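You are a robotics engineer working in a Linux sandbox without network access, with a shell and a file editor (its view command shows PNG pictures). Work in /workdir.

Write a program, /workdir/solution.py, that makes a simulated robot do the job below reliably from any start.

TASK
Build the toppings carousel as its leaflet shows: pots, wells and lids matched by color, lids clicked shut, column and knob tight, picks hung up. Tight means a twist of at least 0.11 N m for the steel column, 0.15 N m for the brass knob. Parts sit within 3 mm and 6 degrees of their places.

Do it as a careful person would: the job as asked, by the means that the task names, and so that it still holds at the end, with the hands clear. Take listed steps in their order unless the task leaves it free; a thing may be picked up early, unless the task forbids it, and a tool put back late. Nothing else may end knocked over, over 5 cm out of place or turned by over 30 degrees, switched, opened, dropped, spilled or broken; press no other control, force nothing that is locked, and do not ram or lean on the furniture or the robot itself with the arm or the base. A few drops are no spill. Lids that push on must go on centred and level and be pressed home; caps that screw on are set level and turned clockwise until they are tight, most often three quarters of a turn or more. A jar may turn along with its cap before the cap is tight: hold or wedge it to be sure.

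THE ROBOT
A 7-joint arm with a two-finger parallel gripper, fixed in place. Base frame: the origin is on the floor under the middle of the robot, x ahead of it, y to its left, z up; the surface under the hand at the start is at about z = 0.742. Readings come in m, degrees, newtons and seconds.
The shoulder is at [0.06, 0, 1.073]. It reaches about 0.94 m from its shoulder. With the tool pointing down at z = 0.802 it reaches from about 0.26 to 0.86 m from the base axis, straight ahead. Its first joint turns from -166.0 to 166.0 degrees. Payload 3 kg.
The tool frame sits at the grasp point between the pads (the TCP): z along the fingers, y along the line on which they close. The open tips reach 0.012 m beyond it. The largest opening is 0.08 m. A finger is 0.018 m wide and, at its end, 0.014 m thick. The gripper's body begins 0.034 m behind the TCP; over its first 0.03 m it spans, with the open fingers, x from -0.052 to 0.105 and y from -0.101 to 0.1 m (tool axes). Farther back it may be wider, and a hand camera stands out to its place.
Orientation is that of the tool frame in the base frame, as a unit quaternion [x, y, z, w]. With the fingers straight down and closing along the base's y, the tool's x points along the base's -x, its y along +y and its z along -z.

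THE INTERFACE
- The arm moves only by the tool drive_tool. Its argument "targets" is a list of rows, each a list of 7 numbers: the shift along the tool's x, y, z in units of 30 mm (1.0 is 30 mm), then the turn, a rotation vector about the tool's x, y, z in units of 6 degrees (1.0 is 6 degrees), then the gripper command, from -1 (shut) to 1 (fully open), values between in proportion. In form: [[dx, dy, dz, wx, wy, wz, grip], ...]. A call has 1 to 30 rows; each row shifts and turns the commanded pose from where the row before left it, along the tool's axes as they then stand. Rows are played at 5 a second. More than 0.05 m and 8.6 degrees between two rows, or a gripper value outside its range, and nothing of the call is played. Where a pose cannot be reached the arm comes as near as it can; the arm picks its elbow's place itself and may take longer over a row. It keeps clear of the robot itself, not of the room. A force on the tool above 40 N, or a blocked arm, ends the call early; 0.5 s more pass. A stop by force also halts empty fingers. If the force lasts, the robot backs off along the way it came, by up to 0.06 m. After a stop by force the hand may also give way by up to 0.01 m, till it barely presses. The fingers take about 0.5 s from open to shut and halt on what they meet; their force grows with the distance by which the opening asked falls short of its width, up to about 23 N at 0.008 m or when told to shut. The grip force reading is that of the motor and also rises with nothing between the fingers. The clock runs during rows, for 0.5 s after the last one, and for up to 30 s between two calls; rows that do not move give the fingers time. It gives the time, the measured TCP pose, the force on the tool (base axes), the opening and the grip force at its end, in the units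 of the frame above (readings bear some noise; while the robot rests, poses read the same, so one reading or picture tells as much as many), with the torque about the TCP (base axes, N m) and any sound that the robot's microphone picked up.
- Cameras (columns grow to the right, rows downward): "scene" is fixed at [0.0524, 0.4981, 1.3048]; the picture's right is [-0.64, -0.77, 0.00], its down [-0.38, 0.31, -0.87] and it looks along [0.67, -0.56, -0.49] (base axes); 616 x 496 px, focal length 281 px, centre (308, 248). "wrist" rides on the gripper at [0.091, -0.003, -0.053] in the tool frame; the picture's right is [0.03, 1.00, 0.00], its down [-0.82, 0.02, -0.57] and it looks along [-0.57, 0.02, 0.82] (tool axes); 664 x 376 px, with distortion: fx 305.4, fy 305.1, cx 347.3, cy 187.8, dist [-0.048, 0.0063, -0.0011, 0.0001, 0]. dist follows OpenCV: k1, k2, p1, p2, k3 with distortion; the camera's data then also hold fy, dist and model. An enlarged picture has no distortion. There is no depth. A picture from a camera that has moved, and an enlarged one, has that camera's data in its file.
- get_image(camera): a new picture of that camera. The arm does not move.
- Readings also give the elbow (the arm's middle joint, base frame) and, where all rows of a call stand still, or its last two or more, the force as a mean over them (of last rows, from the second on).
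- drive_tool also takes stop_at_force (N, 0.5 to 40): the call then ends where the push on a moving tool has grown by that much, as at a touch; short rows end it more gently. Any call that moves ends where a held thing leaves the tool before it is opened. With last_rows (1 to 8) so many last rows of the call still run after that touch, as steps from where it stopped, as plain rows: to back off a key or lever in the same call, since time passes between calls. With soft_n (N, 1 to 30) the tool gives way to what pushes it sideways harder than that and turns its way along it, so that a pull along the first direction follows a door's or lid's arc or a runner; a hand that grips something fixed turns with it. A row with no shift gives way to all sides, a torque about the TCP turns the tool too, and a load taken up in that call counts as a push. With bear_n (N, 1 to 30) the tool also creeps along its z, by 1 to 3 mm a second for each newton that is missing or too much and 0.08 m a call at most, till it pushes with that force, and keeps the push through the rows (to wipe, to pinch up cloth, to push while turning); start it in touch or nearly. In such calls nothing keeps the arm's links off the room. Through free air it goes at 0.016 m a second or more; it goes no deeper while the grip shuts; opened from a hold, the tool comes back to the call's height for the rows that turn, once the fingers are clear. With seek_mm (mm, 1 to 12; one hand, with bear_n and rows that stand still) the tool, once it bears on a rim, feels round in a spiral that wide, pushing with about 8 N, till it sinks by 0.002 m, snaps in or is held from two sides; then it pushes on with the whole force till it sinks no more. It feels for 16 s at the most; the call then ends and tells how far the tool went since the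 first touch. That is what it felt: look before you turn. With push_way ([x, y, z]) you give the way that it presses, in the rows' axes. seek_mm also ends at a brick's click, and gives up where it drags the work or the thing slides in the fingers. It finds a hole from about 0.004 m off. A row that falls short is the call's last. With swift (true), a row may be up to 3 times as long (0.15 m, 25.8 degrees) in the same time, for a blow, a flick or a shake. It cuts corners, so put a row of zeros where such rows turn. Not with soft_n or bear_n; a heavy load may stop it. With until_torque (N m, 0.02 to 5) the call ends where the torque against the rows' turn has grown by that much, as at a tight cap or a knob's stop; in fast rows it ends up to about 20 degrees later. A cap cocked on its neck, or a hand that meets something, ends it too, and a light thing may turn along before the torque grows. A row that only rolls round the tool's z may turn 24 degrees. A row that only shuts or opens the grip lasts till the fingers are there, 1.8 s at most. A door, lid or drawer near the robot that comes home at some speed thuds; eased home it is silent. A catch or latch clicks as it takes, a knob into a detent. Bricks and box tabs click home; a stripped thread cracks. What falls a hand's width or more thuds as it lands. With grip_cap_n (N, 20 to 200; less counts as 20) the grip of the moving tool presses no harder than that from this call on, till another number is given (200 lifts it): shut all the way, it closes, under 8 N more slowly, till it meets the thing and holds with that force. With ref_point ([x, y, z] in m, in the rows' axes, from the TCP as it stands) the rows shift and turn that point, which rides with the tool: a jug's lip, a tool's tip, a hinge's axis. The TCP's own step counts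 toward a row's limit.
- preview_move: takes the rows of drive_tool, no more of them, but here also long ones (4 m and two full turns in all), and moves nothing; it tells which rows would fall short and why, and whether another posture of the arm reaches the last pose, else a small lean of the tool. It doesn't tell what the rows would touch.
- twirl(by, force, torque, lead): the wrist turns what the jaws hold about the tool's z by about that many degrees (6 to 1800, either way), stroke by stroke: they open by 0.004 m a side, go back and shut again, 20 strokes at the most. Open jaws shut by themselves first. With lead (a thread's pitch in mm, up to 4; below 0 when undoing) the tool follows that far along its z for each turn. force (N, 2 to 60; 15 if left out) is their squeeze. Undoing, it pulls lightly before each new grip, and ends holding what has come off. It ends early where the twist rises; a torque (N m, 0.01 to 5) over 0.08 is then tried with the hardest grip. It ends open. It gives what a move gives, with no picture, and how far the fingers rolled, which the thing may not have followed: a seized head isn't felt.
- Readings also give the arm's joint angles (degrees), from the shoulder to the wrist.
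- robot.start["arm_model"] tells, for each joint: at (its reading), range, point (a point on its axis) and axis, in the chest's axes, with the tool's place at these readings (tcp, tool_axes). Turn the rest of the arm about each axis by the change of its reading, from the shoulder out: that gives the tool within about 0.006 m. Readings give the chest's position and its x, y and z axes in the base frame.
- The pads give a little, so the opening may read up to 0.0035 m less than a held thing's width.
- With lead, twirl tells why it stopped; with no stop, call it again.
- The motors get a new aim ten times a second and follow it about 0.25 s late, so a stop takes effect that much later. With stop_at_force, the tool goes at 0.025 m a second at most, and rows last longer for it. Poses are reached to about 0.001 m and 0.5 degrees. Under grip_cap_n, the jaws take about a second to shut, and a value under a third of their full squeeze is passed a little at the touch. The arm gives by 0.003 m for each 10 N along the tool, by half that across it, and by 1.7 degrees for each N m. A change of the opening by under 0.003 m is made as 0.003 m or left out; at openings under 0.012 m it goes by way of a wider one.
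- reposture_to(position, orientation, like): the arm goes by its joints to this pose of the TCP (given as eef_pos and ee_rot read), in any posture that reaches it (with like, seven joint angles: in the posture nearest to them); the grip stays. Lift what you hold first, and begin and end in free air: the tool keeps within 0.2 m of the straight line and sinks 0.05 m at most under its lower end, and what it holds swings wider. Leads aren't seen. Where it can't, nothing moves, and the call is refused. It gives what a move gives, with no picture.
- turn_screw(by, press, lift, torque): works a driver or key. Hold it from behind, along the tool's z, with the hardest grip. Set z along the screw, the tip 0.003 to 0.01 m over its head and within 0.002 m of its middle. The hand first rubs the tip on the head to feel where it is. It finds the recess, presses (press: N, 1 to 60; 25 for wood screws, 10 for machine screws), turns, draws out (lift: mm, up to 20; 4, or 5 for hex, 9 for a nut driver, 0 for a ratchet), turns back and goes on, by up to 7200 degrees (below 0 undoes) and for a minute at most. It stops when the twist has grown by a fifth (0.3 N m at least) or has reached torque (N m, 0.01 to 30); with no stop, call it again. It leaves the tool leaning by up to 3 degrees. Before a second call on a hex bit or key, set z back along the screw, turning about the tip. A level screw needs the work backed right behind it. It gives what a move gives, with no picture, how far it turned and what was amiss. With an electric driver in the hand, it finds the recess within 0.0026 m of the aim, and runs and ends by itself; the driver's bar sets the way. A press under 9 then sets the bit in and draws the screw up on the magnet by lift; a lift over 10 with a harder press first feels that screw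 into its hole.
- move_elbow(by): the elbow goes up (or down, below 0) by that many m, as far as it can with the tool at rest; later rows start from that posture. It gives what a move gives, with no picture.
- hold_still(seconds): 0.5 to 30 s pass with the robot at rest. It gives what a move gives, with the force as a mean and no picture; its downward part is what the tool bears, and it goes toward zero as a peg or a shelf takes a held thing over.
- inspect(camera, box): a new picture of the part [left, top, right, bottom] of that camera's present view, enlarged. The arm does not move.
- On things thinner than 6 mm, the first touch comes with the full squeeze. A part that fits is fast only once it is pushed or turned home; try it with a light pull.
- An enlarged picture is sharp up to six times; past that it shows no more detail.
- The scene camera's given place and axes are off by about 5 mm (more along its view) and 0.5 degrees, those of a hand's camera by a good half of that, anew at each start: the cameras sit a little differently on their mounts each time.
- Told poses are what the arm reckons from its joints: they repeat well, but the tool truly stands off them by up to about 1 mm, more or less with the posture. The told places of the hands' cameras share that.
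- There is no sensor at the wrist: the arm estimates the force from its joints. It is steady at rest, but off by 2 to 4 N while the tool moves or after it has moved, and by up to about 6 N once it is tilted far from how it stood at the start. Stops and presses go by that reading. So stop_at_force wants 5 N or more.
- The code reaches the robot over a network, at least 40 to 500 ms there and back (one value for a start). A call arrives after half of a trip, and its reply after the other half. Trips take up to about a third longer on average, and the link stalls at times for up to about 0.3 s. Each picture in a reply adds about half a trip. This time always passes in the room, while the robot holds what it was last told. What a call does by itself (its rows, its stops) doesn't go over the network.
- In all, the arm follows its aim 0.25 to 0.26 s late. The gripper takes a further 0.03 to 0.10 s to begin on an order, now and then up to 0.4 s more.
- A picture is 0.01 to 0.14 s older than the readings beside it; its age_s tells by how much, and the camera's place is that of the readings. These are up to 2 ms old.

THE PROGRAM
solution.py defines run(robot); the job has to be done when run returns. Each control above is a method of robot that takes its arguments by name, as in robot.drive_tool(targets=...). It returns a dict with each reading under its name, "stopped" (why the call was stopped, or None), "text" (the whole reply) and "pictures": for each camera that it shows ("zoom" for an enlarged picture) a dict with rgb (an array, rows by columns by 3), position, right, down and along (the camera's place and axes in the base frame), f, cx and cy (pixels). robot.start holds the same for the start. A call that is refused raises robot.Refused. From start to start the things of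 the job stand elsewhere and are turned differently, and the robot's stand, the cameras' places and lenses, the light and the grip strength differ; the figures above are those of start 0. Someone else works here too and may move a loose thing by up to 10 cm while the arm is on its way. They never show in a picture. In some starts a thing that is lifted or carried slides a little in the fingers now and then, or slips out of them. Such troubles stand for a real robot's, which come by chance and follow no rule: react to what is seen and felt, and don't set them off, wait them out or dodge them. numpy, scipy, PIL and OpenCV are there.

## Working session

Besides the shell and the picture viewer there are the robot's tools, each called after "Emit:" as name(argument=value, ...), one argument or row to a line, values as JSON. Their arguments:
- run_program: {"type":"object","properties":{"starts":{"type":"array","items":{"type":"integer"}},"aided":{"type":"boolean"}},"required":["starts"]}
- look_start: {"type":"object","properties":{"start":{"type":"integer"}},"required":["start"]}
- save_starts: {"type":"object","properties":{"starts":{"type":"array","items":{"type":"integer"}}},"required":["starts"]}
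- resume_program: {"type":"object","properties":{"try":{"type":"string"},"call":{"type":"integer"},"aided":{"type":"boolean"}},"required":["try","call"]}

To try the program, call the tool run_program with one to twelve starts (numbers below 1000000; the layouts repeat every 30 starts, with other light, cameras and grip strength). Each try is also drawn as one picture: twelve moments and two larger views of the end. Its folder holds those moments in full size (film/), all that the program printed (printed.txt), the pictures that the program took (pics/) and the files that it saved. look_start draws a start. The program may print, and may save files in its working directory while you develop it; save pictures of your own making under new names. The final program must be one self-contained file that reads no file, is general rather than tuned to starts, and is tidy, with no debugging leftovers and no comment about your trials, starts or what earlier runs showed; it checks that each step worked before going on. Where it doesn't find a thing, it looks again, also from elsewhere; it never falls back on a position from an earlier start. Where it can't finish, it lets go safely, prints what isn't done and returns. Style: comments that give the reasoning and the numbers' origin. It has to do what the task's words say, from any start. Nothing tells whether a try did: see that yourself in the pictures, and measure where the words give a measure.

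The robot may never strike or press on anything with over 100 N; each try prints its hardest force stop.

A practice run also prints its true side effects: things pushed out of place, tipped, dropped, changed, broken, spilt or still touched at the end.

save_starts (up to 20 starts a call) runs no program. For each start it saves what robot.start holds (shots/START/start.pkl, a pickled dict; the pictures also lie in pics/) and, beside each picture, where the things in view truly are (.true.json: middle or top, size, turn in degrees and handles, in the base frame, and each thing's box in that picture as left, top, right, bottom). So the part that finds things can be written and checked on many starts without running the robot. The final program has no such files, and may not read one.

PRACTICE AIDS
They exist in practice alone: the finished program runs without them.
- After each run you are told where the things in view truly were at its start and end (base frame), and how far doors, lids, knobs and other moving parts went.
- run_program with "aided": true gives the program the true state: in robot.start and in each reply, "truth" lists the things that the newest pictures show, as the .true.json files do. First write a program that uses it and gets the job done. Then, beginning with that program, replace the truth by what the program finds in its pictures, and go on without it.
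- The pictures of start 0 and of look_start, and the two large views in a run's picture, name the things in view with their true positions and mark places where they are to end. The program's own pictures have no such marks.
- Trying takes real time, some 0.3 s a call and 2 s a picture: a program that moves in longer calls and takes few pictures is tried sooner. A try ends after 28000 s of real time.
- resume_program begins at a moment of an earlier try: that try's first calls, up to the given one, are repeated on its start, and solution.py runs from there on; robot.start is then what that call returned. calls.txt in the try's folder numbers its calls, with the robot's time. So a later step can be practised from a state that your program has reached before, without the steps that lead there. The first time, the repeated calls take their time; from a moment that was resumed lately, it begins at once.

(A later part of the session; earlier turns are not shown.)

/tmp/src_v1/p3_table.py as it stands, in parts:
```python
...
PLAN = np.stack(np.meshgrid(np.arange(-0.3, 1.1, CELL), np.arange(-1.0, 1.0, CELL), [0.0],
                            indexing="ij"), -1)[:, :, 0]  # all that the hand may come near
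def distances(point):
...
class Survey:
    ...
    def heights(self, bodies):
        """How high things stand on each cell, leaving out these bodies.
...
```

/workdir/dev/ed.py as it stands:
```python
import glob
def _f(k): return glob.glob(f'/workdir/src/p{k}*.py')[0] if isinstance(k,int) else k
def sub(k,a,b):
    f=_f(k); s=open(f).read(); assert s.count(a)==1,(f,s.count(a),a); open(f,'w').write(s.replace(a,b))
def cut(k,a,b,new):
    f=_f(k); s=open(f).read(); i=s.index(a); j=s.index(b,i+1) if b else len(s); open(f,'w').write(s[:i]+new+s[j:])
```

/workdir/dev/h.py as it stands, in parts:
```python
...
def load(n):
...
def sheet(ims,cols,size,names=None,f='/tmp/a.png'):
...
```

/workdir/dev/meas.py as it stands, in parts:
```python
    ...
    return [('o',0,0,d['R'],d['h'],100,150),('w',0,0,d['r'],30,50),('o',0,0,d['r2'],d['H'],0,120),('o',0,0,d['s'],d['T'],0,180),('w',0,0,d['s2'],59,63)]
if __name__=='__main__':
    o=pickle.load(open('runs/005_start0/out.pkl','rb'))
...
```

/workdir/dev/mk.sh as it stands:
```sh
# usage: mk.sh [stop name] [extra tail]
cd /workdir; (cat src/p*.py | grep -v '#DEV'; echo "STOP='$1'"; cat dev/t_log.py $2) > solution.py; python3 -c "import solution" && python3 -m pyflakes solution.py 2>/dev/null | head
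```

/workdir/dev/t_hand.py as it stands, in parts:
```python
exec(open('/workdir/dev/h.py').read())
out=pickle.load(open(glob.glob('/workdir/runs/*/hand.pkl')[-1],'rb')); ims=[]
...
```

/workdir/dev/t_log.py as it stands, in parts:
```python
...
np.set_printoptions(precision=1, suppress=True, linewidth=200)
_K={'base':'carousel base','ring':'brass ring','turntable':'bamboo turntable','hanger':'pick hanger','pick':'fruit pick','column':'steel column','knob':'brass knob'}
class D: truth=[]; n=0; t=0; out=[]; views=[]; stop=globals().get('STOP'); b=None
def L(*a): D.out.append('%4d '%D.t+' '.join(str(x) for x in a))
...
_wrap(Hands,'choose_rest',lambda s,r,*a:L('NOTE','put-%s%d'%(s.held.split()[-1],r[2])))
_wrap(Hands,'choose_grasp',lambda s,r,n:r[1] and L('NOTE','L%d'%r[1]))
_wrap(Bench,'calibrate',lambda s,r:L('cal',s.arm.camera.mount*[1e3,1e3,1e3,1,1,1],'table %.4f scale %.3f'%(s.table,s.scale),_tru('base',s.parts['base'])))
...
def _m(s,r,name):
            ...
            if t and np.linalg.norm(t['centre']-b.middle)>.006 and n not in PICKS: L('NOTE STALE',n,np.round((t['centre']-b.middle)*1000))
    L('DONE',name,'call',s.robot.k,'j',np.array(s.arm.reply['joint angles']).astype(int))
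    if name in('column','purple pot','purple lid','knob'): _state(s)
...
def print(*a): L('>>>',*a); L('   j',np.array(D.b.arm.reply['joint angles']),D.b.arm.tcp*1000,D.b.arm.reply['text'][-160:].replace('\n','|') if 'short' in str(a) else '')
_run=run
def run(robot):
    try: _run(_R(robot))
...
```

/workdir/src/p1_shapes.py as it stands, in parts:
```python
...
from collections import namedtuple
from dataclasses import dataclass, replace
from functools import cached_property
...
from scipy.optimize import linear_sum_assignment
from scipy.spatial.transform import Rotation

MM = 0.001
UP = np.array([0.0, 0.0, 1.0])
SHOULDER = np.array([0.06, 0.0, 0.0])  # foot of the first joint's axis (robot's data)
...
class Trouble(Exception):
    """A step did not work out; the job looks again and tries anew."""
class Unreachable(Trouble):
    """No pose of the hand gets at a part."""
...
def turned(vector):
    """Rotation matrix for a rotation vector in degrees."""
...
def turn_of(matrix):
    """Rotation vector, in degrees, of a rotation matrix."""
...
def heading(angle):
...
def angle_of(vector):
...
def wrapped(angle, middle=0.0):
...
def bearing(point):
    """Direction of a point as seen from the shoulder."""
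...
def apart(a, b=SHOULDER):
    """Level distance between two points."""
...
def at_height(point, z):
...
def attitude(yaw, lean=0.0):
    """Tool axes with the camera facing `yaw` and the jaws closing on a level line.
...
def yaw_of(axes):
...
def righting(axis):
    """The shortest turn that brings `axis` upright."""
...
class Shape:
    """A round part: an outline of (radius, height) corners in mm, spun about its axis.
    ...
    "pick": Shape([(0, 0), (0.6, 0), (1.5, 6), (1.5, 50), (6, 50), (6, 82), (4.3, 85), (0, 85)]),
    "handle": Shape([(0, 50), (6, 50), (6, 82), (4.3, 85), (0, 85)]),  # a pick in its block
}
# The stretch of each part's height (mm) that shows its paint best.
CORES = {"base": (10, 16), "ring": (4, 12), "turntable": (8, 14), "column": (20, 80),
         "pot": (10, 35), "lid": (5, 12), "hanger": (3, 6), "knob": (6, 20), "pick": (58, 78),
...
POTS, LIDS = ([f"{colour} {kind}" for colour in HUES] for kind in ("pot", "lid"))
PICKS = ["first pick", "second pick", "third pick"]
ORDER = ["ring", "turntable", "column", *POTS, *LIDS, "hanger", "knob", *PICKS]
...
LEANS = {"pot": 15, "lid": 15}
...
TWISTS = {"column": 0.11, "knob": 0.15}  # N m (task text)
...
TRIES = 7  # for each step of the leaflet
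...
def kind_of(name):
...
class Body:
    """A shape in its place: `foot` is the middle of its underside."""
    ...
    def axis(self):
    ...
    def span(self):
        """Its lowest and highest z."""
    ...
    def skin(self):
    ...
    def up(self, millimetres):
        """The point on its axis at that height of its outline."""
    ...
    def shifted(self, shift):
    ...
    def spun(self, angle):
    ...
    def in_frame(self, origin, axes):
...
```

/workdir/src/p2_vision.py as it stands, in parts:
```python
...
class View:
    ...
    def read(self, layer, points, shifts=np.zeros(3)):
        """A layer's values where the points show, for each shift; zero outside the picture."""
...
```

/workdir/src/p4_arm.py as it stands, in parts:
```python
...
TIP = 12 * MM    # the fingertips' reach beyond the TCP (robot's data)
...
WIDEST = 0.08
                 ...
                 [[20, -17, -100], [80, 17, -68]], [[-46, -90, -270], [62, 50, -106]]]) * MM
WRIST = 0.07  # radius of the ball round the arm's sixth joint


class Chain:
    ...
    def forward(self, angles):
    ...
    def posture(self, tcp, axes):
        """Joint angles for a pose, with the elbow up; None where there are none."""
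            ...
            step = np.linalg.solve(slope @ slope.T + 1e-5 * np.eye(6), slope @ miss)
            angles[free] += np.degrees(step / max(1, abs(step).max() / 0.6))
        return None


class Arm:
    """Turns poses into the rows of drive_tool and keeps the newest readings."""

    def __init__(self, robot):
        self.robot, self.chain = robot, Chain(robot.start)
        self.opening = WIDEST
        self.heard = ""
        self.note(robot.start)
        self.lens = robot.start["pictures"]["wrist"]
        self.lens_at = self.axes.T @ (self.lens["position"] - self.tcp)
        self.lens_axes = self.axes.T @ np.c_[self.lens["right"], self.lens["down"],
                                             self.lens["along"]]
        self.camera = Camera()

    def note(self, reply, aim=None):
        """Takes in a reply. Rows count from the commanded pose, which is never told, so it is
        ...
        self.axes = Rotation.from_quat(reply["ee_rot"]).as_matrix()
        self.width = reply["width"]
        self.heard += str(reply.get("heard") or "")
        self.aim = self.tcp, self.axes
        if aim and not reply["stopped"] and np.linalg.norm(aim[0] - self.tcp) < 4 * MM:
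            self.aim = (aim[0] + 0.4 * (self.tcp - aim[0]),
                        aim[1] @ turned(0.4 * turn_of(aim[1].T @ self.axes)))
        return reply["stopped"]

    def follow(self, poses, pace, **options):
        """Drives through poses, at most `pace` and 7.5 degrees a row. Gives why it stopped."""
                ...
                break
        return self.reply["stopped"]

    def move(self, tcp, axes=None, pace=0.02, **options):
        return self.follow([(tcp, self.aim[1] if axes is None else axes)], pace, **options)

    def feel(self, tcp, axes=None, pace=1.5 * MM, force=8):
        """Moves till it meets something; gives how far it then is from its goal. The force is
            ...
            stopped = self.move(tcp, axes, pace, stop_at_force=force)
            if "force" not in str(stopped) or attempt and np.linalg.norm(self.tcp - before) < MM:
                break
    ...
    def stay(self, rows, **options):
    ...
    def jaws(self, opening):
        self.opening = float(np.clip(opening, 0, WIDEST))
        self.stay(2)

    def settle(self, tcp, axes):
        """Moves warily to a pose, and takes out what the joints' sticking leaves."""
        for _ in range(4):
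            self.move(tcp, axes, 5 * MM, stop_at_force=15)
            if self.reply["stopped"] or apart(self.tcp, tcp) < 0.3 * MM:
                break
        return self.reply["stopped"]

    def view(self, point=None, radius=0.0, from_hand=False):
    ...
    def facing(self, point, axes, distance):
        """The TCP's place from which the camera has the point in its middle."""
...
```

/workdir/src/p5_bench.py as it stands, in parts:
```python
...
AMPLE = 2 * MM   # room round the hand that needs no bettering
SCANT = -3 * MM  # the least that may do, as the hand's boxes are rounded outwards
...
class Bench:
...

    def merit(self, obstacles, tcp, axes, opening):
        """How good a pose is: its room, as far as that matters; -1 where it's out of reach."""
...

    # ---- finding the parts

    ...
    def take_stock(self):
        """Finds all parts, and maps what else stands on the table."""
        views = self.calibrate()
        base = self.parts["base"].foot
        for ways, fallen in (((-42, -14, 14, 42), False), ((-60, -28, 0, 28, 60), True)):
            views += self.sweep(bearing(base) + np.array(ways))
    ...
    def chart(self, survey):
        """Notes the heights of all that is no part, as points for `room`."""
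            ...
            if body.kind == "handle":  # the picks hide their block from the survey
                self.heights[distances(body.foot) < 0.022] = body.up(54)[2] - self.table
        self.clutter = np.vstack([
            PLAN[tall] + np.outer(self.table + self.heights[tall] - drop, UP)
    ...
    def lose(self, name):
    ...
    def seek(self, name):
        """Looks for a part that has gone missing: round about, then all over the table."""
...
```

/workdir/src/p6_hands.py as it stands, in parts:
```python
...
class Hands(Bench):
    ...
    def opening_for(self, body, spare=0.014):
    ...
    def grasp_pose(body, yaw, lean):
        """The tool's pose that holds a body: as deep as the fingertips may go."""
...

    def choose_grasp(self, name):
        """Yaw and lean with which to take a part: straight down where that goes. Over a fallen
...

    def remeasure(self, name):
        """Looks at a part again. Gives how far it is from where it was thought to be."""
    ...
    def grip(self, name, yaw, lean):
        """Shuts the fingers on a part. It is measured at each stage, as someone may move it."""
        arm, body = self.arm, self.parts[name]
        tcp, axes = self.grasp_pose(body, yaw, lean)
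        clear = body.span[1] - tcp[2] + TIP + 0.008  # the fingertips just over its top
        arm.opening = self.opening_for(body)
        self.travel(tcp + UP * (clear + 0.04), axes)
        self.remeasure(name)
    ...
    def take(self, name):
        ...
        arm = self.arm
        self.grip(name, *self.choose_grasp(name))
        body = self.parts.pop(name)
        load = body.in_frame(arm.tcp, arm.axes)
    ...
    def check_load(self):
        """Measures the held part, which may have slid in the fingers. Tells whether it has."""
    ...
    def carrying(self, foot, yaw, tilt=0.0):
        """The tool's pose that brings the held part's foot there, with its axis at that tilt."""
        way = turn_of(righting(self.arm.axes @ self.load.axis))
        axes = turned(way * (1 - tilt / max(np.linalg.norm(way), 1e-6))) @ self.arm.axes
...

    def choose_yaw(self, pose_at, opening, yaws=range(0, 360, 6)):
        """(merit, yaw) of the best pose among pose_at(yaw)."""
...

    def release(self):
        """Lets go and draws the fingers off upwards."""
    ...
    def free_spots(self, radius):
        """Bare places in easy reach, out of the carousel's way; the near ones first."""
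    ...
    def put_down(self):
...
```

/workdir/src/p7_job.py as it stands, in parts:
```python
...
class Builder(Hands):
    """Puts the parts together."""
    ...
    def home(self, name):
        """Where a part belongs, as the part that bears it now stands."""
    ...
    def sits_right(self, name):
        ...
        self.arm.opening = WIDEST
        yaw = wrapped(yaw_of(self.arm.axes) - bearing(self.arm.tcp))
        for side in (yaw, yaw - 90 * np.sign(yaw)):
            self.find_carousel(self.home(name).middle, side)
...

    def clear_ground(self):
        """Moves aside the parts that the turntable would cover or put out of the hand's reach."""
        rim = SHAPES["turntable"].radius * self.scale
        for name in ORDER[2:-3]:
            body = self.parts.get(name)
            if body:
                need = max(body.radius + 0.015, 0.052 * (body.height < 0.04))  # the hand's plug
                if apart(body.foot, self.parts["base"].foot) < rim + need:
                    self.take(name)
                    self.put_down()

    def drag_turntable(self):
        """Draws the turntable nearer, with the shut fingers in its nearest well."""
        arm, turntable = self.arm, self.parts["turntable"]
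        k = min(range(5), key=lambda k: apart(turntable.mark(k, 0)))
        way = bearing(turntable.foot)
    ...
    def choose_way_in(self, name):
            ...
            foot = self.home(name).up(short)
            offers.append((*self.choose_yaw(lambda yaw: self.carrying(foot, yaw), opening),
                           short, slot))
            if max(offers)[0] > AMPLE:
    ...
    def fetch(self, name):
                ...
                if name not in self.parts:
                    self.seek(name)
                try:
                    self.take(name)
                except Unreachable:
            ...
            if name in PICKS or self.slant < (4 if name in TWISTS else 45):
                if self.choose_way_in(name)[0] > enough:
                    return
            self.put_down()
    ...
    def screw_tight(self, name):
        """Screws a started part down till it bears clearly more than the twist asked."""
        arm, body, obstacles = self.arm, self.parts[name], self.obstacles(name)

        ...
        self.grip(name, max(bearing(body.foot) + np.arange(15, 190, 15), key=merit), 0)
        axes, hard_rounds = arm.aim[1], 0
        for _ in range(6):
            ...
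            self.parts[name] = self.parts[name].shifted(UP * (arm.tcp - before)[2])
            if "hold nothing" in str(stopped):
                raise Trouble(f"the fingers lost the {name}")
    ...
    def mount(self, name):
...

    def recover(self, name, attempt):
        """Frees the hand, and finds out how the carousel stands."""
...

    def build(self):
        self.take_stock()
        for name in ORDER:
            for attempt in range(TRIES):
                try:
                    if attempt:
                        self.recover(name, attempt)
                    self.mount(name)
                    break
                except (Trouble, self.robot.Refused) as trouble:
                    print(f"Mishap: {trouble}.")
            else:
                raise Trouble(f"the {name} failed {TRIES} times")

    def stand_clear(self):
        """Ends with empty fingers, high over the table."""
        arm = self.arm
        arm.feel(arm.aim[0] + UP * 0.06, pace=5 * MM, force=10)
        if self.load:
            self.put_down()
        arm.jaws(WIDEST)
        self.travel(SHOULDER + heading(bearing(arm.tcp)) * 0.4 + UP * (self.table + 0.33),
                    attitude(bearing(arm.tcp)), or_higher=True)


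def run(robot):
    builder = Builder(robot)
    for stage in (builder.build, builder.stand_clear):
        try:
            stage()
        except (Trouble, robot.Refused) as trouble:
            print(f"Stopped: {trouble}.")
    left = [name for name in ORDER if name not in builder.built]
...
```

```bash
cd /workdir && python3 - <<'E'
exec(open('/workdir/dev/ed.py').read())
sub(4,'''WRIST = 0.07  # radius of the ball round the arm's sixth joint
''','''FOREARM = 0.06  # its radius; to one side it is twice as thick
''')
sub(4,'''            angles[free] += np.degrees(step / max(1, abs(step).max() / 0.6))
        return None
''','''            angles[free] += np.degrees(step / max(1, abs(step).max() / 0.6))
        return None

    def within_reach(self, tcp, axes):
        """This place, drawn toward the middle of the arm's range as far as need be."""
        way = 0.55 - apart(tcp)
        for shift in np.linspace(0, way, int(abs(way) / 0.01) + 1):
            if self.posture(tcp + heading(bearing(tcp)) * shift, axes) is not None:
                return tcp + heading(bearing(tcp)) * shift
        return tcp

    def forearm(self, angles):
        """Middles of balls that make up the wrist and the nearer half of the forearm."""
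        _, _, points, axes = self.forward(angles)
        line = np.linspace(points[5], (points[3] + points[5]) / 2, 4)
        return np.vstack([line, line + axes[5] * FOREARM])
''')
sub(4,'''        self.heard += str(reply.get("heard") or "")
        self.aim = self.tcp, self.axes
        if aim and not reply["stopped"] and''','''        self.heard += str(reply.get("heard") or "")
        self.stopped = reply["stopped"] or "out of reach" * ("out of reach" in reply["text"])
        self.aim = self.tcp, self.axes
        if aim and not self.stopped and''')
sub(4,'''        return reply["stopped"]

    def follow''','''        return self.stopped

    def follow''')
sub(4,'''                break
        return self.reply["stopped"]

    def move''','''                break
        return self.stopped

    def move''')
sub(4,'''"force" not in str(stopped)''','''"force" not in stopped''')
sub(4,'''        self.opening = float(np.clip(opening, 0, WIDEST))
        self.stay(2)
''','''        self.opening = float(np.clip(opening, 0, WIDEST))
        if "force" in self.stay(2):  # such a stop halts the fingers too
            self.stay(2)
''')
sub(4,'''            self.move(tcp, axes, 5 * MM, stop_at_force=15)
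            if self.reply["stopped"] or apart(self.tcp, tcp) < 0.3 * MM:
                break
        return self.reply["stopped"]
''','''            if self.move(tcp, axes, 5 * MM, stop_at_force=15) or apart(self.tcp, tcp) < 0.3 * MM:
                break
        return self.stopped
''')
cut(5,'    def merit(self','    # ---- finding the parts','''    def arm_room(self, obstacles, angles):
        """The forearm's distance from the obstacles and the table."""
        balls = self.arm.chain.forearm(angles)
        return min(cdist(balls, obstacles).min(initial=1), balls[:, 2].min() - self.table) - FOREARM

    def merit(self, obstacles, tcp, axes, opening):
        """How good a pose is: its room, as far as that matters; -1 where it's out of reach."""
        room = min(self.room(obstacles, tcp, axes, opening), 0.014)
        angles = self.arm.chain.posture(tcp, axes) if room > -0.005 else None
        if angles is None or self.arm.chain.posture(tcp + 0.06 * UP, axes) is None:
            return -1.0
        room = min(room, self.arm_room(obstacles, angles))
        # Of poses with like room, that with the least rolling wins.
        return room - abs(room * (angles[6] - self.arm.reply["joint angles"][6])) / 800

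    def drive(self, stopped=None):
        """Checks that a move has met nothing and lost nothing."""
        if self.load and (self.arm.width < 3 * MM or "left the" in self.arm.stopped):
            raise Trouble("it slipped out of the fingers")
        if stopped:
            raise Trouble(stopped)

    def passage(self, obstacles, tcp, axes):
        """The lowest place over this one where hand, load and forearm pass well clear."""
        arm = self.arm
        hang = -(self.load.skin @ axes[2]).min() if self.load else 0
        tcp = at_height(tcp, max(tcp[2], self.table + max(hang, TIP) + 0.02))
        while True:
            if self.room(obstacles, tcp, axes, max(arm.opening, arm.width), self.load) > 0.018:
                angles = arm.chain.posture(tcp, axes)
                if angles is None or self.arm_room(obstacles, angles) > 0.018:
                    return tcp
            tcp = tcp + 0.01 * UP

    def travel(self, tcp, axes, or_higher=False):
        """Goes up, round the shoulder and down, no higher than what stands between asks."""
        arm, obstacles = self.arm, self.obstacles()
        ends = []
        for place, turn in (arm.aim, (tcp, axes)):
            way = bearing(place)
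            yaw = way - wrapped(way - yaw_of(turn), arm.chain.range[6].mean())  # last joint's stop
            ends.append((np.array([way, apart(place), place[2], yaw]), turned(-UP * yaw) @ turn))
        (first, lean), (last, last_lean) = ends
        bend = turn_of(lean.T @ last_lean)
        count = max(apart(arm.tcp, tcp) / 0.028, abs(last - first)[3] / 7, np.linalg.norm(bend) / 7)
        places, turns = [], []
        for share in np.linspace(0, 1, int(count) + 2):
            way, out, z, yaw = first + (last - first) * share
            places.append(SHOULDER + heading(way) * out + UP * z)
            turns.append(turned(UP * yaw) @ lean @ turned(bend * share))
        for _ in range(3):  # rising may cost reach, and drawing in may ask for more rising
            wanted = np.array([self.passage(obstacles, *pose) for pose in zip(places, turns)])
            z = ndimage.maximum_filter1d(wanted[:, 2], 3)
            wanted[:, 2] = np.minimum(np.maximum.accumulate(z), np.maximum.accumulate(z[::-1])[::-1])
            places = [arm.chain.within_reach(*pose) for pose in zip(wanted, turns)]
            if np.allclose(places, wanted):
                break
        poses = list(zip(places, turns))
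        goal = self.passage(obstacles, tcp, axes) if or_higher else tcp
        goal = arm.chain.within_reach(goal, axes), axes
        # A row at rest at each corner keeps the arm from cutting it.
        self.drive(arm.follow([poses[0], *poses, poses[-1], goal, goal], 0.03))

    def face(self, point, distance, yaw=0.0, lean=0.0):
        """Brings a point into the camera's middle, or as near to that as the arm reaches.
        `yaw` counts from straight outwards."""
        axes = attitude(bearing(point) + yaw, lean)
        tcp = self.arm.chain.within_reach(self.arm.facing(point, axes, distance), axes)
        self.travel(tcp, axes, or_higher=True)

    def park(self):
        """Goes high over the table, and brings the elbow up again if it has wandered off."""
        arm, way = self.arm, bearing(self.arm.tcp)
        self.travel(SHOULDER + heading(way) * 0.45 + UP * (self.table + 0.35), attitude(way), True)
        like = arm.chain.posture(arm.tcp, arm.axes)
        if arm.askew and like is not None:
            self.drive(arm.note(self.robot.reposture_to(
                position=arm.reply["eef_pos"], orientation=arm.reply["ee_rot"], like=like.tolist())))

''')
sub(4,'''        self.width = reply["width"]
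''','''        self.width = reply["width"]
        self.askew = abs(reply["joint angles"][2]) > 40  # the elbow has swung aside
''')
sub(1,'''from scipy.spatial.transform''','''from scipy.spatial.distance import cdist
from scipy.spatial.transform''')
sub(1,'''  # a pick in its block
''','''  # a pick in its block
    "carousel": Shape([(0, 28), (90, 28), (90, 42), (83, 90), (31, 90), (31, 152), (12, 152),
                       (12, 186), (0, 186)]),  # the room that the built parts will fill
''')
# grasp
cut(6,'    def choose_grasp','    def remeasure','''    def choose_grasp(self, body, obstacles):
        """(merit, yaw, lean) with which to take a part: straight down where that goes. Over a
        fallen part the hand leans toward the top end, which leaves it most swing to stand it up."""
        yaws = bearing(body.foot) + np.arange(0, 360, 12)
        choices = [(yaws, lean)
                   for lean in (LEANS.get(body.kind, 0), 12, 22, 0, -12, -22, 30, -30, -40)]
        if body.fallen:
            yaws = yaws if body.tilt > 170 else np.array([angle_of(-body.axis)])
            choices = [(yaws, lean) for lean in np.arange(min(body.tilt / 2, 38), -30, -4)]
            choices += [(yaws + 180, lean) for lean in (0, -20, 20)]
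        offers = []
        for yaws, lean in choices:
            offers += [(self.merit(obstacles, *self.grasp_pose(body, yaw, lean),
                                   self.opening_for(body)), yaw, lean) for yaw in yaws]
            if max(offers)[0] > AMPLE:
                break
        return max(offers)

''')
sub(6,'''        self.grip(name, *self.choose_grasp(name))
''','''        merit, yaw, lean = self.choose_grasp(self.parts[name], self.obstacles(name))
        if merit < SCANT:
            raise Unreachable(f"no way to the {name}")
        self.grip(name, yaw, lean)
''')
cut(6,'''        way = turn_of(righting(self.arm.axes''','''        sunk =''','''        lean = np.degrees(np.arctan2(-self.load.axis[0], -self.load.axis[2]))  # holds it upright
        axes = attitude(yaw, lean - np.copysign(tilt, lean + 10))
''')
cut(7,'    def clear_ground','    def drag_turntable','''    def clear_ground(self):
        """Moves aside the parts that the carousel would cover or put out of the hand's reach."""
        carousel = replace(self.parts["base"], kind="carousel")
        for name in ORDER[2:-3]:
            body = self.parts.get(name)
            if body is None:
                continue
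            obstacles = np.vstack([carousel.skin, self.obstacles(*ORDER[:ORDER.index(name) + 1])])
            if (apart(body.foot, carousel.foot) < carousel.radius + body.radius + 0.015
                    or self.choose_grasp(body, obstacles)[0] < AMPLE):
                with suppress(Unreachable):
                    self.take(name)
                    self.put_down()

''')
sub(1,'from dataclasses','from contextlib import suppress\nfrom dataclasses')
cut(6,'    def choose_yaw','    def release','''    def choose_yaw(self, pose_at, opening, yaws=range(0, 360, 6), roll=0, skipped=()):
        """(merit, yaw) of the best pose_at(yaw) that leaves room to `roll` on clockwise."""
        obstacles = self.obstacles(*skipped)
        return max(((min(self.merit(obstacles, *pose_at(yaw - turn), opening)
                         for turn in np.linspace(0, roll, 1 + roll // 25)), yaw) for yaw in yaws),
                   default=(-1.0, 0))

''')
sub(7,'''            offers.append((*self.choose_yaw(lambda yaw: self.carrying(foot, yaw), opening),
                           short, slot))''','''            offers.append((*self.choose_yaw(lambda yaw: self.carrying(foot, yaw), opening,
                                            roll=91 * (name in TWISTS)), short, slot))''')
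cut(7,'''        arm, body, obstacles = self.arm, self.parts[name], self.obstacles(name)''','''        axes, hard_rounds''','''        arm, body = self.arm, self.parts[name]
        _, yaw = self.choose_yaw(lambda yaw: self.grasp_pose(body, yaw, 0), self.opening_for(body),
                                 range(0, 360, 15), roll=130, skipped=[name])  # a stroke of twirl
        self.grip(name, yaw, 0)
''')
sub(7,'''"hold nothing" in str(stopped)''','''"hold nothing" in stopped''')
sub('dev/t_log.py',"lambda s,r,n:r[1] and L('NOTE','L%d'%r[1]))","lambda s,r,*a:L('  grasp %.1f'%(r[0]*1000),r[1:]))\n_wrap(Hands,'grip',lambda s,r,n,y,l:l and L('NOTE','L%d'%l))")
E
cat > dev/plan.py <<'E'
"""kinematic dry run of the planning on saved states"""
exec(open('/workdir/dev/h.py').read())
class Rob:
    Refused=KeyError
def mk(path):
    S=pickle.load(open(path,'rb')); r=Rob(); r.start=S['start'] or pickle.load(open(path[:path.rfind('/')]+'/state1.pkl','rb'))['start']
    b=Builder(r)
    for k in('table','scale','heights','top','clutter','built','slots','last_at'): setattr(b,k,S[k])
    b.parts={n:Body(*v) for n,v in S['parts'].items()}; b.log=[]; arm=b.arm
    def follow(poses,pace,**k):
        for i,(p,a) in enumerate(poses):
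            j=arm.chain.posture(p,a)
            if j is None: b.log.append('!reach%d/%d'%(i,len(poses)))
            else: arm.reply=dict(arm.reply,**{'joint angles':j})
            if len(poses)>4:
                ob=b.obstacles()
                rm=min(b.room(ob,arm.tcp+(p-arm.tcp)*s,arm.axes@turned(turn_of(arm.axes.T@a)*s),arm.opening) for s in(.25,.5,.75,1))
                if rm<.002: b.log.append('!room%d/%d:%.0f'%(i,len(poses),rm*1000))
            arm.tcp,arm.axes=arm.aim=p,a
        return ''
    arm.follow=follow
    def take(name):
        body=b.parts[name]; m,yaw,lean=b.choose_grasp(body,b.obstacles(name))
        if m<SCANT: raise Unreachable('no way '+name+' r%.2f'%apart(body.foot))
        if m<AMPLE or lean not in(0,15): b.log.append('%s L%d(%.0f) r%.2f'%(name,lean,m*1000,apart(body.foot)))
        tcp,axes=b.grasp_pose(body,yaw,lean); arm.width=arm.opening=b.opening_for(body)
        b.travel(at_height(tcp,body.span[1]+TIP+.048),axes); arm.move(tcp,axes)
        b.held,b.load=name,replace(b.parts.pop(name).in_frame(tcp,axes),kind=kind_of(name)); arm.width=b.opening_for(body,0); arm.opening=arm.width
        arm.move(tcp+UP*(.056 if name in PICKS else .012))
    b.take=take; b.check_load=lambda:False; b.track=lambda *a:True
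    pd=b.put_down
    def put(): n=b.held; pd(); b.log.append('put %s %.0f'%(n,b.parts[n].tilt))
    b.put_down=put
    def drag(): b.log.append('drag'); t=b.parts['turntable']; b.parts['turntable']=t.shifted(-heading(bearing(t.foot))*.035)
    b.drag_turntable=drag
    return b
def step(b,name,rng):
    if name=='turntable': b.clear_ground()
    b.fetch(name); m,_,sh=b.choose_way_in(name)
    if m<AMPLE or name in PICKS and sh: b.log.append('%s in(%.0f,%d)'%(name,m*1000,sh))
    yaw,short=b.line_up(name); b.arm.move(*b.carrying(b.home(name).up(short),yaw)); b.release()
    b.parts[name]=b.home(name).spun(rng.uniform(0,360)); b.built.append(name)
    if name=='turntable': b.slots.update(zip(POTS,range(5)))
    b.arm.opening=b.arm.width=WIDEST; b.face(b.home(name).middle,.26,wrapped(yaw_of(b.arm.axes)-bearing(b.arm.tcp)))
if __name__=='__main__':
  for path in sorted(x for a in sys.argv[1:] for x in glob.glob(f'/workdir/runs/*{a}*/state1.pkl')):
    b=mk(path); rng=np.random.default_rng(0); t=time.time()
    try:
        for name in ORDER: step(b,name,rng)
    except Trouble as e: b.log.append('FAIL '+str(e))
    print(path.split('/')[-2][4:],'%.0fs'%(time.time()-t),'; '.join(b.log)[:700],flush=True)
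E
export OMP_NUM_THREADS=1 OPENBLAS_NUM_THREADS=1; (python3 dev/plan.py 016_ 018_start6 018_start7 > /tmp/o1 2>&1 & python3 dev/plan.py 018_start8 >/tmp/o2 2>&1; wait); cat /tmp/o1 /tmp/o2
```

```text
start63 34s put blue pot 0; put yellow lid 0; put hanger 0; put knob 0; turntable L12(13) r0.83; !reach2/8; !reach3/8; !reach4/8; !reach5/8; !reach6/8; !reach7/8; !reach0/18; !reach1/18; !reach2/18; !reach3/18; !reach4/18; !reach5/18; !reach6/18; !reach7/18; !reach8/18; !reach9/18; !reach10/18; !reach11/18; !reach12/18; !reach13/18; third pick L12(3) r0.80
start69 35s put hanger 0; turntable L12(14) r0.80; column L12(14) r0.80; put column 0; !reach2/8; !reach3/8; !reach4/8; !reach5/8; !reach6/8; !reach7/8; !reach0/16; !reach1/16; !reach2/16; !reach3/16; knob L12(6) r0.60; put knob 0; second pick L12(3) r0.77
start81 36s put knob 0; turntable L-40(11) r0.89
start64 37s put knob 0; turntable L22(14) r0.84; first pick L30(1) r0.76; second pick L-12(0) r0.75; third pick L-40(0) r0.74; third pick in(3,10)
start70 35s put column 0; put blue pot 0; !reach0/1; !reach4/8; !reach5/8; !reach6/8; !reach7/8; !reach0/22; !reach1/22; second pick L-22(3) r0.73; third pick L12(3) r0.76
start76 39s put column 0; turntable L30(13) r0.86; put purple pot 0; put purple pot 0; purple pot in(1,0)
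start80 34s put yellow pot 0; !reach3/8; !reach4/8; !reach5/8; !reach6/8; !reach7/8; !reach0/8; !reach1/8; !reach3/8; !reach4/8; !reach5/8; !reach6/8; !reach7/8; !reach0/23; !reach1/23; !reach2/23; !reach3/23; !reach4/23; green lid L30(5) r0.87
start85 33s put red lid 0; put green lid 0; turntable L-40(12) r0.88; !reach4/8; !reach5/8; !reach6/8; !reach7/8; !reach0/16; !reach1/16; !reach2/16; !reach4/8; !reach5/8; !reach6/8; !reach7/8; !reach0/36; !reach1/36; purple lid L22(12) r0.86; FAIL no way knob r0.80
start86 37s put column 0; put blue lid 0; knob L12(10) r0.81; put knob 0; turntable L12(14) r0.80; !reach7/23; !reach8/23; !reach9/23; !reach10/23; !reach11/23; !reach12/23; !reach13/23; !reach14/23; !reach15/23; !reach16/23; !reach17/23; !reach18/23
start87 37s put hanger 0; knob L22(5) r0.81; put knob 0; turntable L30(14) r0.87; column L22(14) r0.86; put column 0; third pick L12(3) r0.70
start88 41s ring in(2,11); put column 0; put blue pot 0; put purple lid 0; put knob 0; turntable L-40(10) r0.88
```

```bash
cd /workdir && cat > dev/map.py <<'E'
__name__='x'; exec(open('/workdir/dev/plan.py').read())
ims=[]
for a in sys.argv[1:]:
    run,name=a.split(':'); b=mk(glob.glob(f'/workdir/runs/*{run}/state1.pkl')[-1]); c=b.parts[name].foot; K=1300
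    px=lambda p:(int(320-(p[1]-c[1])*K),int(240-(p[0]-c[0])*K))
    im=np.full((640,640,3),40,np.uint8)
    for i,j in np.argwhere((b.heights>.012)&(distances(c)<.4)):
        cv2.circle(im,px(PLAN[i,j]),4,cv2.applyColorMap(np.uint8([[min(255,b.heights[i,j]*1275)]]),cv2.COLORMAP_JET)[0,0,::-1].tolist(),-1)
    for n,o in b.parts.items():
        cv2.circle(im,px(o.foot),int(o.radius*K),(255,255,255),1); cv2.putText(im,n,px(o.foot),0,.4,(255,255,0))
    ims.append(im)
sheet(ims,min(len(ims),2),(560,560),sys.argv[1:])
E
python3 dev/map.py "018_start85:knob" "018_start64:second pick"; ls shots/25 shots/25/pics
```

```text
shots/25:
pics
start.pkl

shots/25/pics:
000_scene.json
000_scene.png
000_scene.true.json
000_wrist.json
000_wrist.png
000_wrist.true.json
```

View /tmp/a.png

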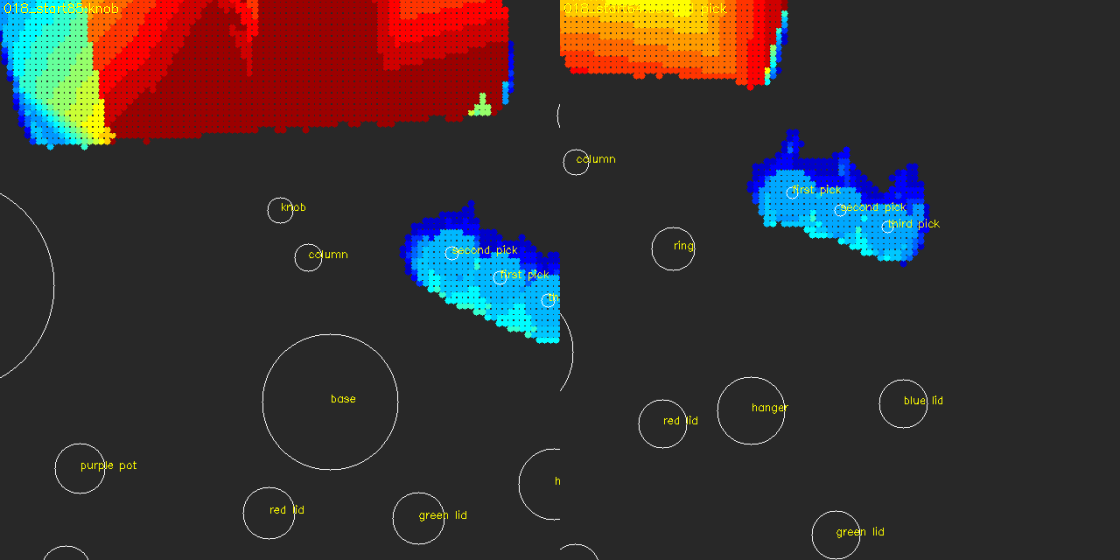

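```bash
cd /workdir && python3 - <<'E'
exec(open('/workdir/dev/ed.py').read())
sub(5,'''                self.heights[distances(body.foot) < 0.022] = body.up(54)[2] - self.table
''','''                block, away = body.up(54)[2] - self.table, distances(body.foot)
                self.heights[(away < 0.022) | (away < 0.05) & (self.heights > block)] = block
''')
sub(7,'''                with suppress(Unreachable):
                    self.take(name)
                    self.put_down()

''','''                self.make_way(name)
                self.move_aside(name)

    def make_way(self, name):
        """Moves aside those loose neighbours that keep the hand from a part."""
        def reached(*without):
            return self.choose_grasp(body, self.obstacles(name, *without))[0] > 0

        body = self.parts[name]
        loose = [other for other in ORDER[:-3]
                 if other in self.parts and other not in (name, *self.built)]
        loose = sorted(loose, key=lambda other: apart(self.parts[other].middle, body.middle))[:4]
        if not reached() and reached(*loose):
            for other in loose[::-1]:
                if reached(*set(loose) - {other}):
                    loose.remove(other)
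            for other in loose:
                self.move_aside(other)

    def move_aside(self, name):
        with suppress(Unreachable):  # it may come free once others have gone
            self.take(name)
            self.put_down()

''')
sub(7,'''                    self.seek(name)
                try:''','''                    self.seek(name)
                self.make_way(name)
                try:''')
sub(7,'''                if self.choose_way_in(name)[0] > enough:
''','''                best = abs(self.slant - LEANS.get(kind_of(name), 0)) < 2  # no grip would do better
                if self.choose_way_in(name)[0] > (SCANT if best or name in PICKS else enough):
''')
sub(7,'''        yaw = wrapped(yaw_of(self.arm.axes) - bearing(self.arm.tcp))
        for side in (yaw, yaw - 90 * np.sign(yaw)):''','''        yaw = np.clip(wrapped(yaw_of(self.arm.axes) - bearing(self.arm.tcp), 45), -80, 170)
        for side in (yaw, yaw - np.copysign(90, yaw - 45)):''')
cut(7,'    def recover(self','        base = self.parts["base"]\n        self.find','''    def back_off(self):
        """Lifts the hand from wherever it was stopped. A part that is stuck is let go, as
        pulling harder would lift the carousel."""
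        arm = self.arm
        arm.stay(3)
        if self.load and arm.width < 3 * MM:
            self.last_at[self.held], self.held, self.load = arm.tcp, None, None
        if arm.tcp[2] < self.table + 0.25:
            goal = arm.chain.within_reach(arm.aim[0] + UP * 0.06, arm.axes)
            if arm.feel(goal, pace=5 * MM, force=10) > 0.01 and self.load and "force" in arm.stopped:
                self.release()

    def recover(self, name, attempt):
        """Frees the hand, and finds out how the carousel stands."""
        self.back_off()
        if self.load and (self.held not in PICKS or attempt > 2):  # for a fresh grip
            self.check_load()
            self.put_down()
''')
cut(7,'    def build(self','def run(','''    def build(self):
        self.take_stock()
        for name in ORDER:
            for attempt in range(TRIES):
                try:
                    if attempt:
                        self.recover(name, attempt)
                    if self.arm.askew:
                        self.park()
                    self.mount(name)
                    break
                except (Trouble, self.robot.Refused) as trouble:
                    print(f"Mishap: {trouble}.")
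            else:
                raise Trouble(f"the {name} failed {TRIES} times")
        # Later steps may have upset what only stands or hangs. A lid tells for its pot too.
        self.doubts += [f"the {name} is not seen in its place"
                        for name in LIDS + PICKS[:-1] if not self.sits_right(name)]

    def stand_clear(self):
        """Ends with empty fingers, high over the table."""
        self.back_off()
        for _ in range(3):
            with suppress(Trouble):
                if self.load:
                    self.put_down()
        self.arm.jaws(WIDEST)
        self.load = None
        self.park()


''')
E
export OMP_NUM_THREADS=1 OPENBLAS_NUM_THREADS=1; (python3 dev/plan.py 016_ 018_start6 018_start7 > /tmp/o1 2>&1 & python3 dev/plan.py 018_start8 >/tmp/o2 2>&1; wait); cat /tmp/o1 /tmp/o2; grep -h -B4 slipped runs/*/log.txt | sed 's/  */ /g' | cut -c1-110 | grep -E 'take|left the|slipped'
```

```text
start63 38s put blue pot 0; put yellow lid 0; put hanger 0; put knob 0; turntable L12(13) r0.83; !reach2/8; !reach3/8; !reach4/8; !reach5/8; !reach6/8; !reach7/8; !reach0/18; !reach1/18; !reach2/18; !reach3/18; !reach4/18; !reach5/18; !reach6/18; !reach7/18; !reach8/18; !reach9/18; !reach10/18; !reach11/18; !reach12/18; !reach13/18; third pick L12(3) r0.80
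start69 38s put hanger 0; turntable L12(14) r0.80; column L12(14) r0.80; put column 0; !reach2/8; !reach3/8; !reach4/8; !reach5/8; !reach6/8; !reach7/8; !reach0/16; !reach1/16; !reach2/16; !reach3/16; knob L12(6) r0.60; put knob 0; second pick L12(3) r0.77
start81 37s put knob 0; turntable L-40(11) r0.89
start64 41s put knob 0; turntable L22(14) r0.84; first pick L30(1) r0.76; second pick L-12(0) r0.75; third pick L-40(0) r0.74; third pick in(3,10)
start70 37s put column 0; put blue pot 0; !reach0/1; !reach4/8; !reach5/8; !reach6/8; !reach7/8; !reach0/22; !reach1/22; second pick L-22(3) r0.73; third pick L12(3) r0.76
start76 36s put column 0; turntable L30(13) r0.86; purple pot in(1,0)
start80 37s put yellow pot 0; !reach3/8; !reach4/8; !reach5/8; !reach6/8; !reach7/8; !reach0/8; !reach1/8; !reach3/8; !reach4/8; !reach5/8; !reach6/8; !reach7/8; !reach0/23; !reach1/23; !reach2/23; !reach3/23; !reach4/23; green lid L30(5) r0.87
start85 46s put red lid 0; put green lid 0; put column 0; knob L12(14) r0.80; put knob 0; turntable L-40(13) r0.88; !reach4/8; !reach5/8; !reach6/8; !reach7/8; !reach0/16; !reach1/16; !reach2/16; !reach4/8; !reach5/8; !reach6/8; !reach7/8; !reach0/36; !reach1/36; purple lid L22(12) r0.86
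start86 39s put column 0; put blue lid 0; knob L12(10) r0.81; put knob 0; turntable L12(14) r0.80; !reach7/23; !reach8/23; !reach9/23; !reach10/23; !reach11/23; !reach12/23; !reach13/23; !reach14/23; !reach15/23; !reach16/23; !reach17/23; !reach18/23
start87 41s put hanger 0; knob L22(5) r0.81; put knob 0; turntable L30(14) r0.87; column L22(14) r0.86; put column 0; third pick L12(3) r0.70
start88 41s ring in(2,11); put column 0; put blue pot 0; put purple lid 0; put knob 0; turntable L-40(10) r0.88
1403 c764 12 [ 792.2 -325.2 854.4] w0.0 F [-0.4 -0.4 -1.6] stopped in row 9: the held thing left the tool; the
1403 >>> Mishap: it slipped out of the fingers.
 111 take ring #3 sup 0.87 [-0.1 0.3 13.4] ax 0.1 sc 0.986
 114 c49 [665.8 19.8 810.8] w0.0 F [ 0.7 -0.5 1.8] stopped in row 8: the held thing left the tool; the command
 114 >>> Mishap: it slipped out of the fingers.
 295 take column #39 sup 0.64 [15.9 0.2 72.1] ax -12.1 sc 0.989
 297 c182 [779.6 120. 832.4] w0.0 F [ 1.6 -0.5 0.1] stopped in row 7: the held thing left the tool; the comman
 297 >>> Mishap: it slipped out of the fingers.
```

```bash
cd /workdir && python3 - <<'E'
exec(open('/workdir/dev/ed.py').read())
sub('dev/plan.py',"b.log.append('!reach%d/%d'%(i,len(poses)))","b.log.append('!reach%d/%d %s r%.2f y%.0f'%(i,len(poses),b.built[-1],apart(p),wrapped(yaw_of(a)-bearing(p),45))) if not b.log or not b.log[-1].startswith('!reach') else 0")
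sub('dev/plan.py',"    def follow(","""    class Sv: top=b.top; heights=lambda s,_:b.heights
    b.chart(Sv())
    def follow(""")
E
export OMP_NUM_THREADS=1 OPENBLAS_NUM_THREADS=1; (python3 dev/plan.py 016_start63 018_start64 018_start70 > /tmp/o1 2>&1 & python3 dev/plan.py 018_start80 018_start86 >/tmp/o2 2>&1; wait); cat /tmp/o1 /tmp/o2
```

```text
start63 33s put blue pot 0; put yellow lid 0; put hanger 0; put knob 0; turntable L12(13) r0.83; !reach2/8 purple pot r0.59 y198; third pick L12(5) r0.80
start64 32s put knob 0; turntable L22(14) r0.84
start70 34s put column 0; put blue pot 0; !reach0/1 blue pot r0.42 y24
start80 33s put yellow pot 0; !reach3/8 red pot r0.54 y197; green lid L30(5) r0.87
start86 38s put column 0; put blue lid 0; knob L12(10) r0.81; put knob 0; turntable L12(14) r0.80; !reach7/23 purple pot r0.55 y197
```

```bash
cd /workdir && cat > dev/t_fall.py <<'E'

def _topple(b,name,flip=False,drop=0.004):
    kind=b.parts[name].kind; old=dict(LEANS); LEANS[kind]=30
    try: b.take(name)
    finally: LEANS.clear(); LEANS.update(old)
    for k in range(1+flip):
        spot=next(b.free_spots(0.09)); L('NOTE','TOPPLE',name)
        for lean in range(-52,0,3):
            def pose(yaw,up=drop):
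                ax=attitude(yaw,lean); return at_height(spot,b.table+up-(b.load.skin@ax[2]).min()),ax
            m,yaw=b.choose_yaw(pose,0.06,np.random.permutation(np.arange(0,360,30))[:3])
            if m>0: break
        b.travel(*pose(yaw,0.03)); b.arm.feel(*pose(yaw)); b.release(); b.lose(name)
        if flip and not k:
            b.seek(name); body=b.parts[name]
            if not 60<body.tilt<120: return
            f=b.choose_grasp; b.choose_grasp=lambda body,o:max((b.merit(o,*b.grasp_pose(body,angle_of(body.axis),l),0.06)>0,l) for l in(0,10,20,30)) and (1,angle_of(body.axis),28)
            try: b.take(name)
            finally: del b.choose_grasp
def _build(b):
    b.take_stock(); k=int(abs(b.parts['base'].foot[1])*1e6)
    for name,flip in FALLS:
        try: _topple(b,name,flip)
        except Trouble as e:
            print('topple failed',e); b.back_off()
        for attempt in range(4):
            try:
                if attempt: b.recover(name,attempt)
                if b.arm.askew: b.park()
                b.choose_way_in=lambda n:(1,0,0)
                b.fetch(name); L('NOTE','slant%d'%b.slant); b.put_down(); L('DONE',name,'call',0); break
            except Trouble as e: print('Mishap: %s.'%e)
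        else:
            if b.load: b.put_down()
            L('DONE','FAILED',name,'call',0)
Builder.build=_build
FALLS=[('column',0),('red pot',0),('blue lid',0),('green lid',1),('knob',0),('knob',1),('hanger',0),('ring',0),('hanger',1)]
E
bash dev/mk.sh "" dev/t_fall.py
```

```text
(no output)
```

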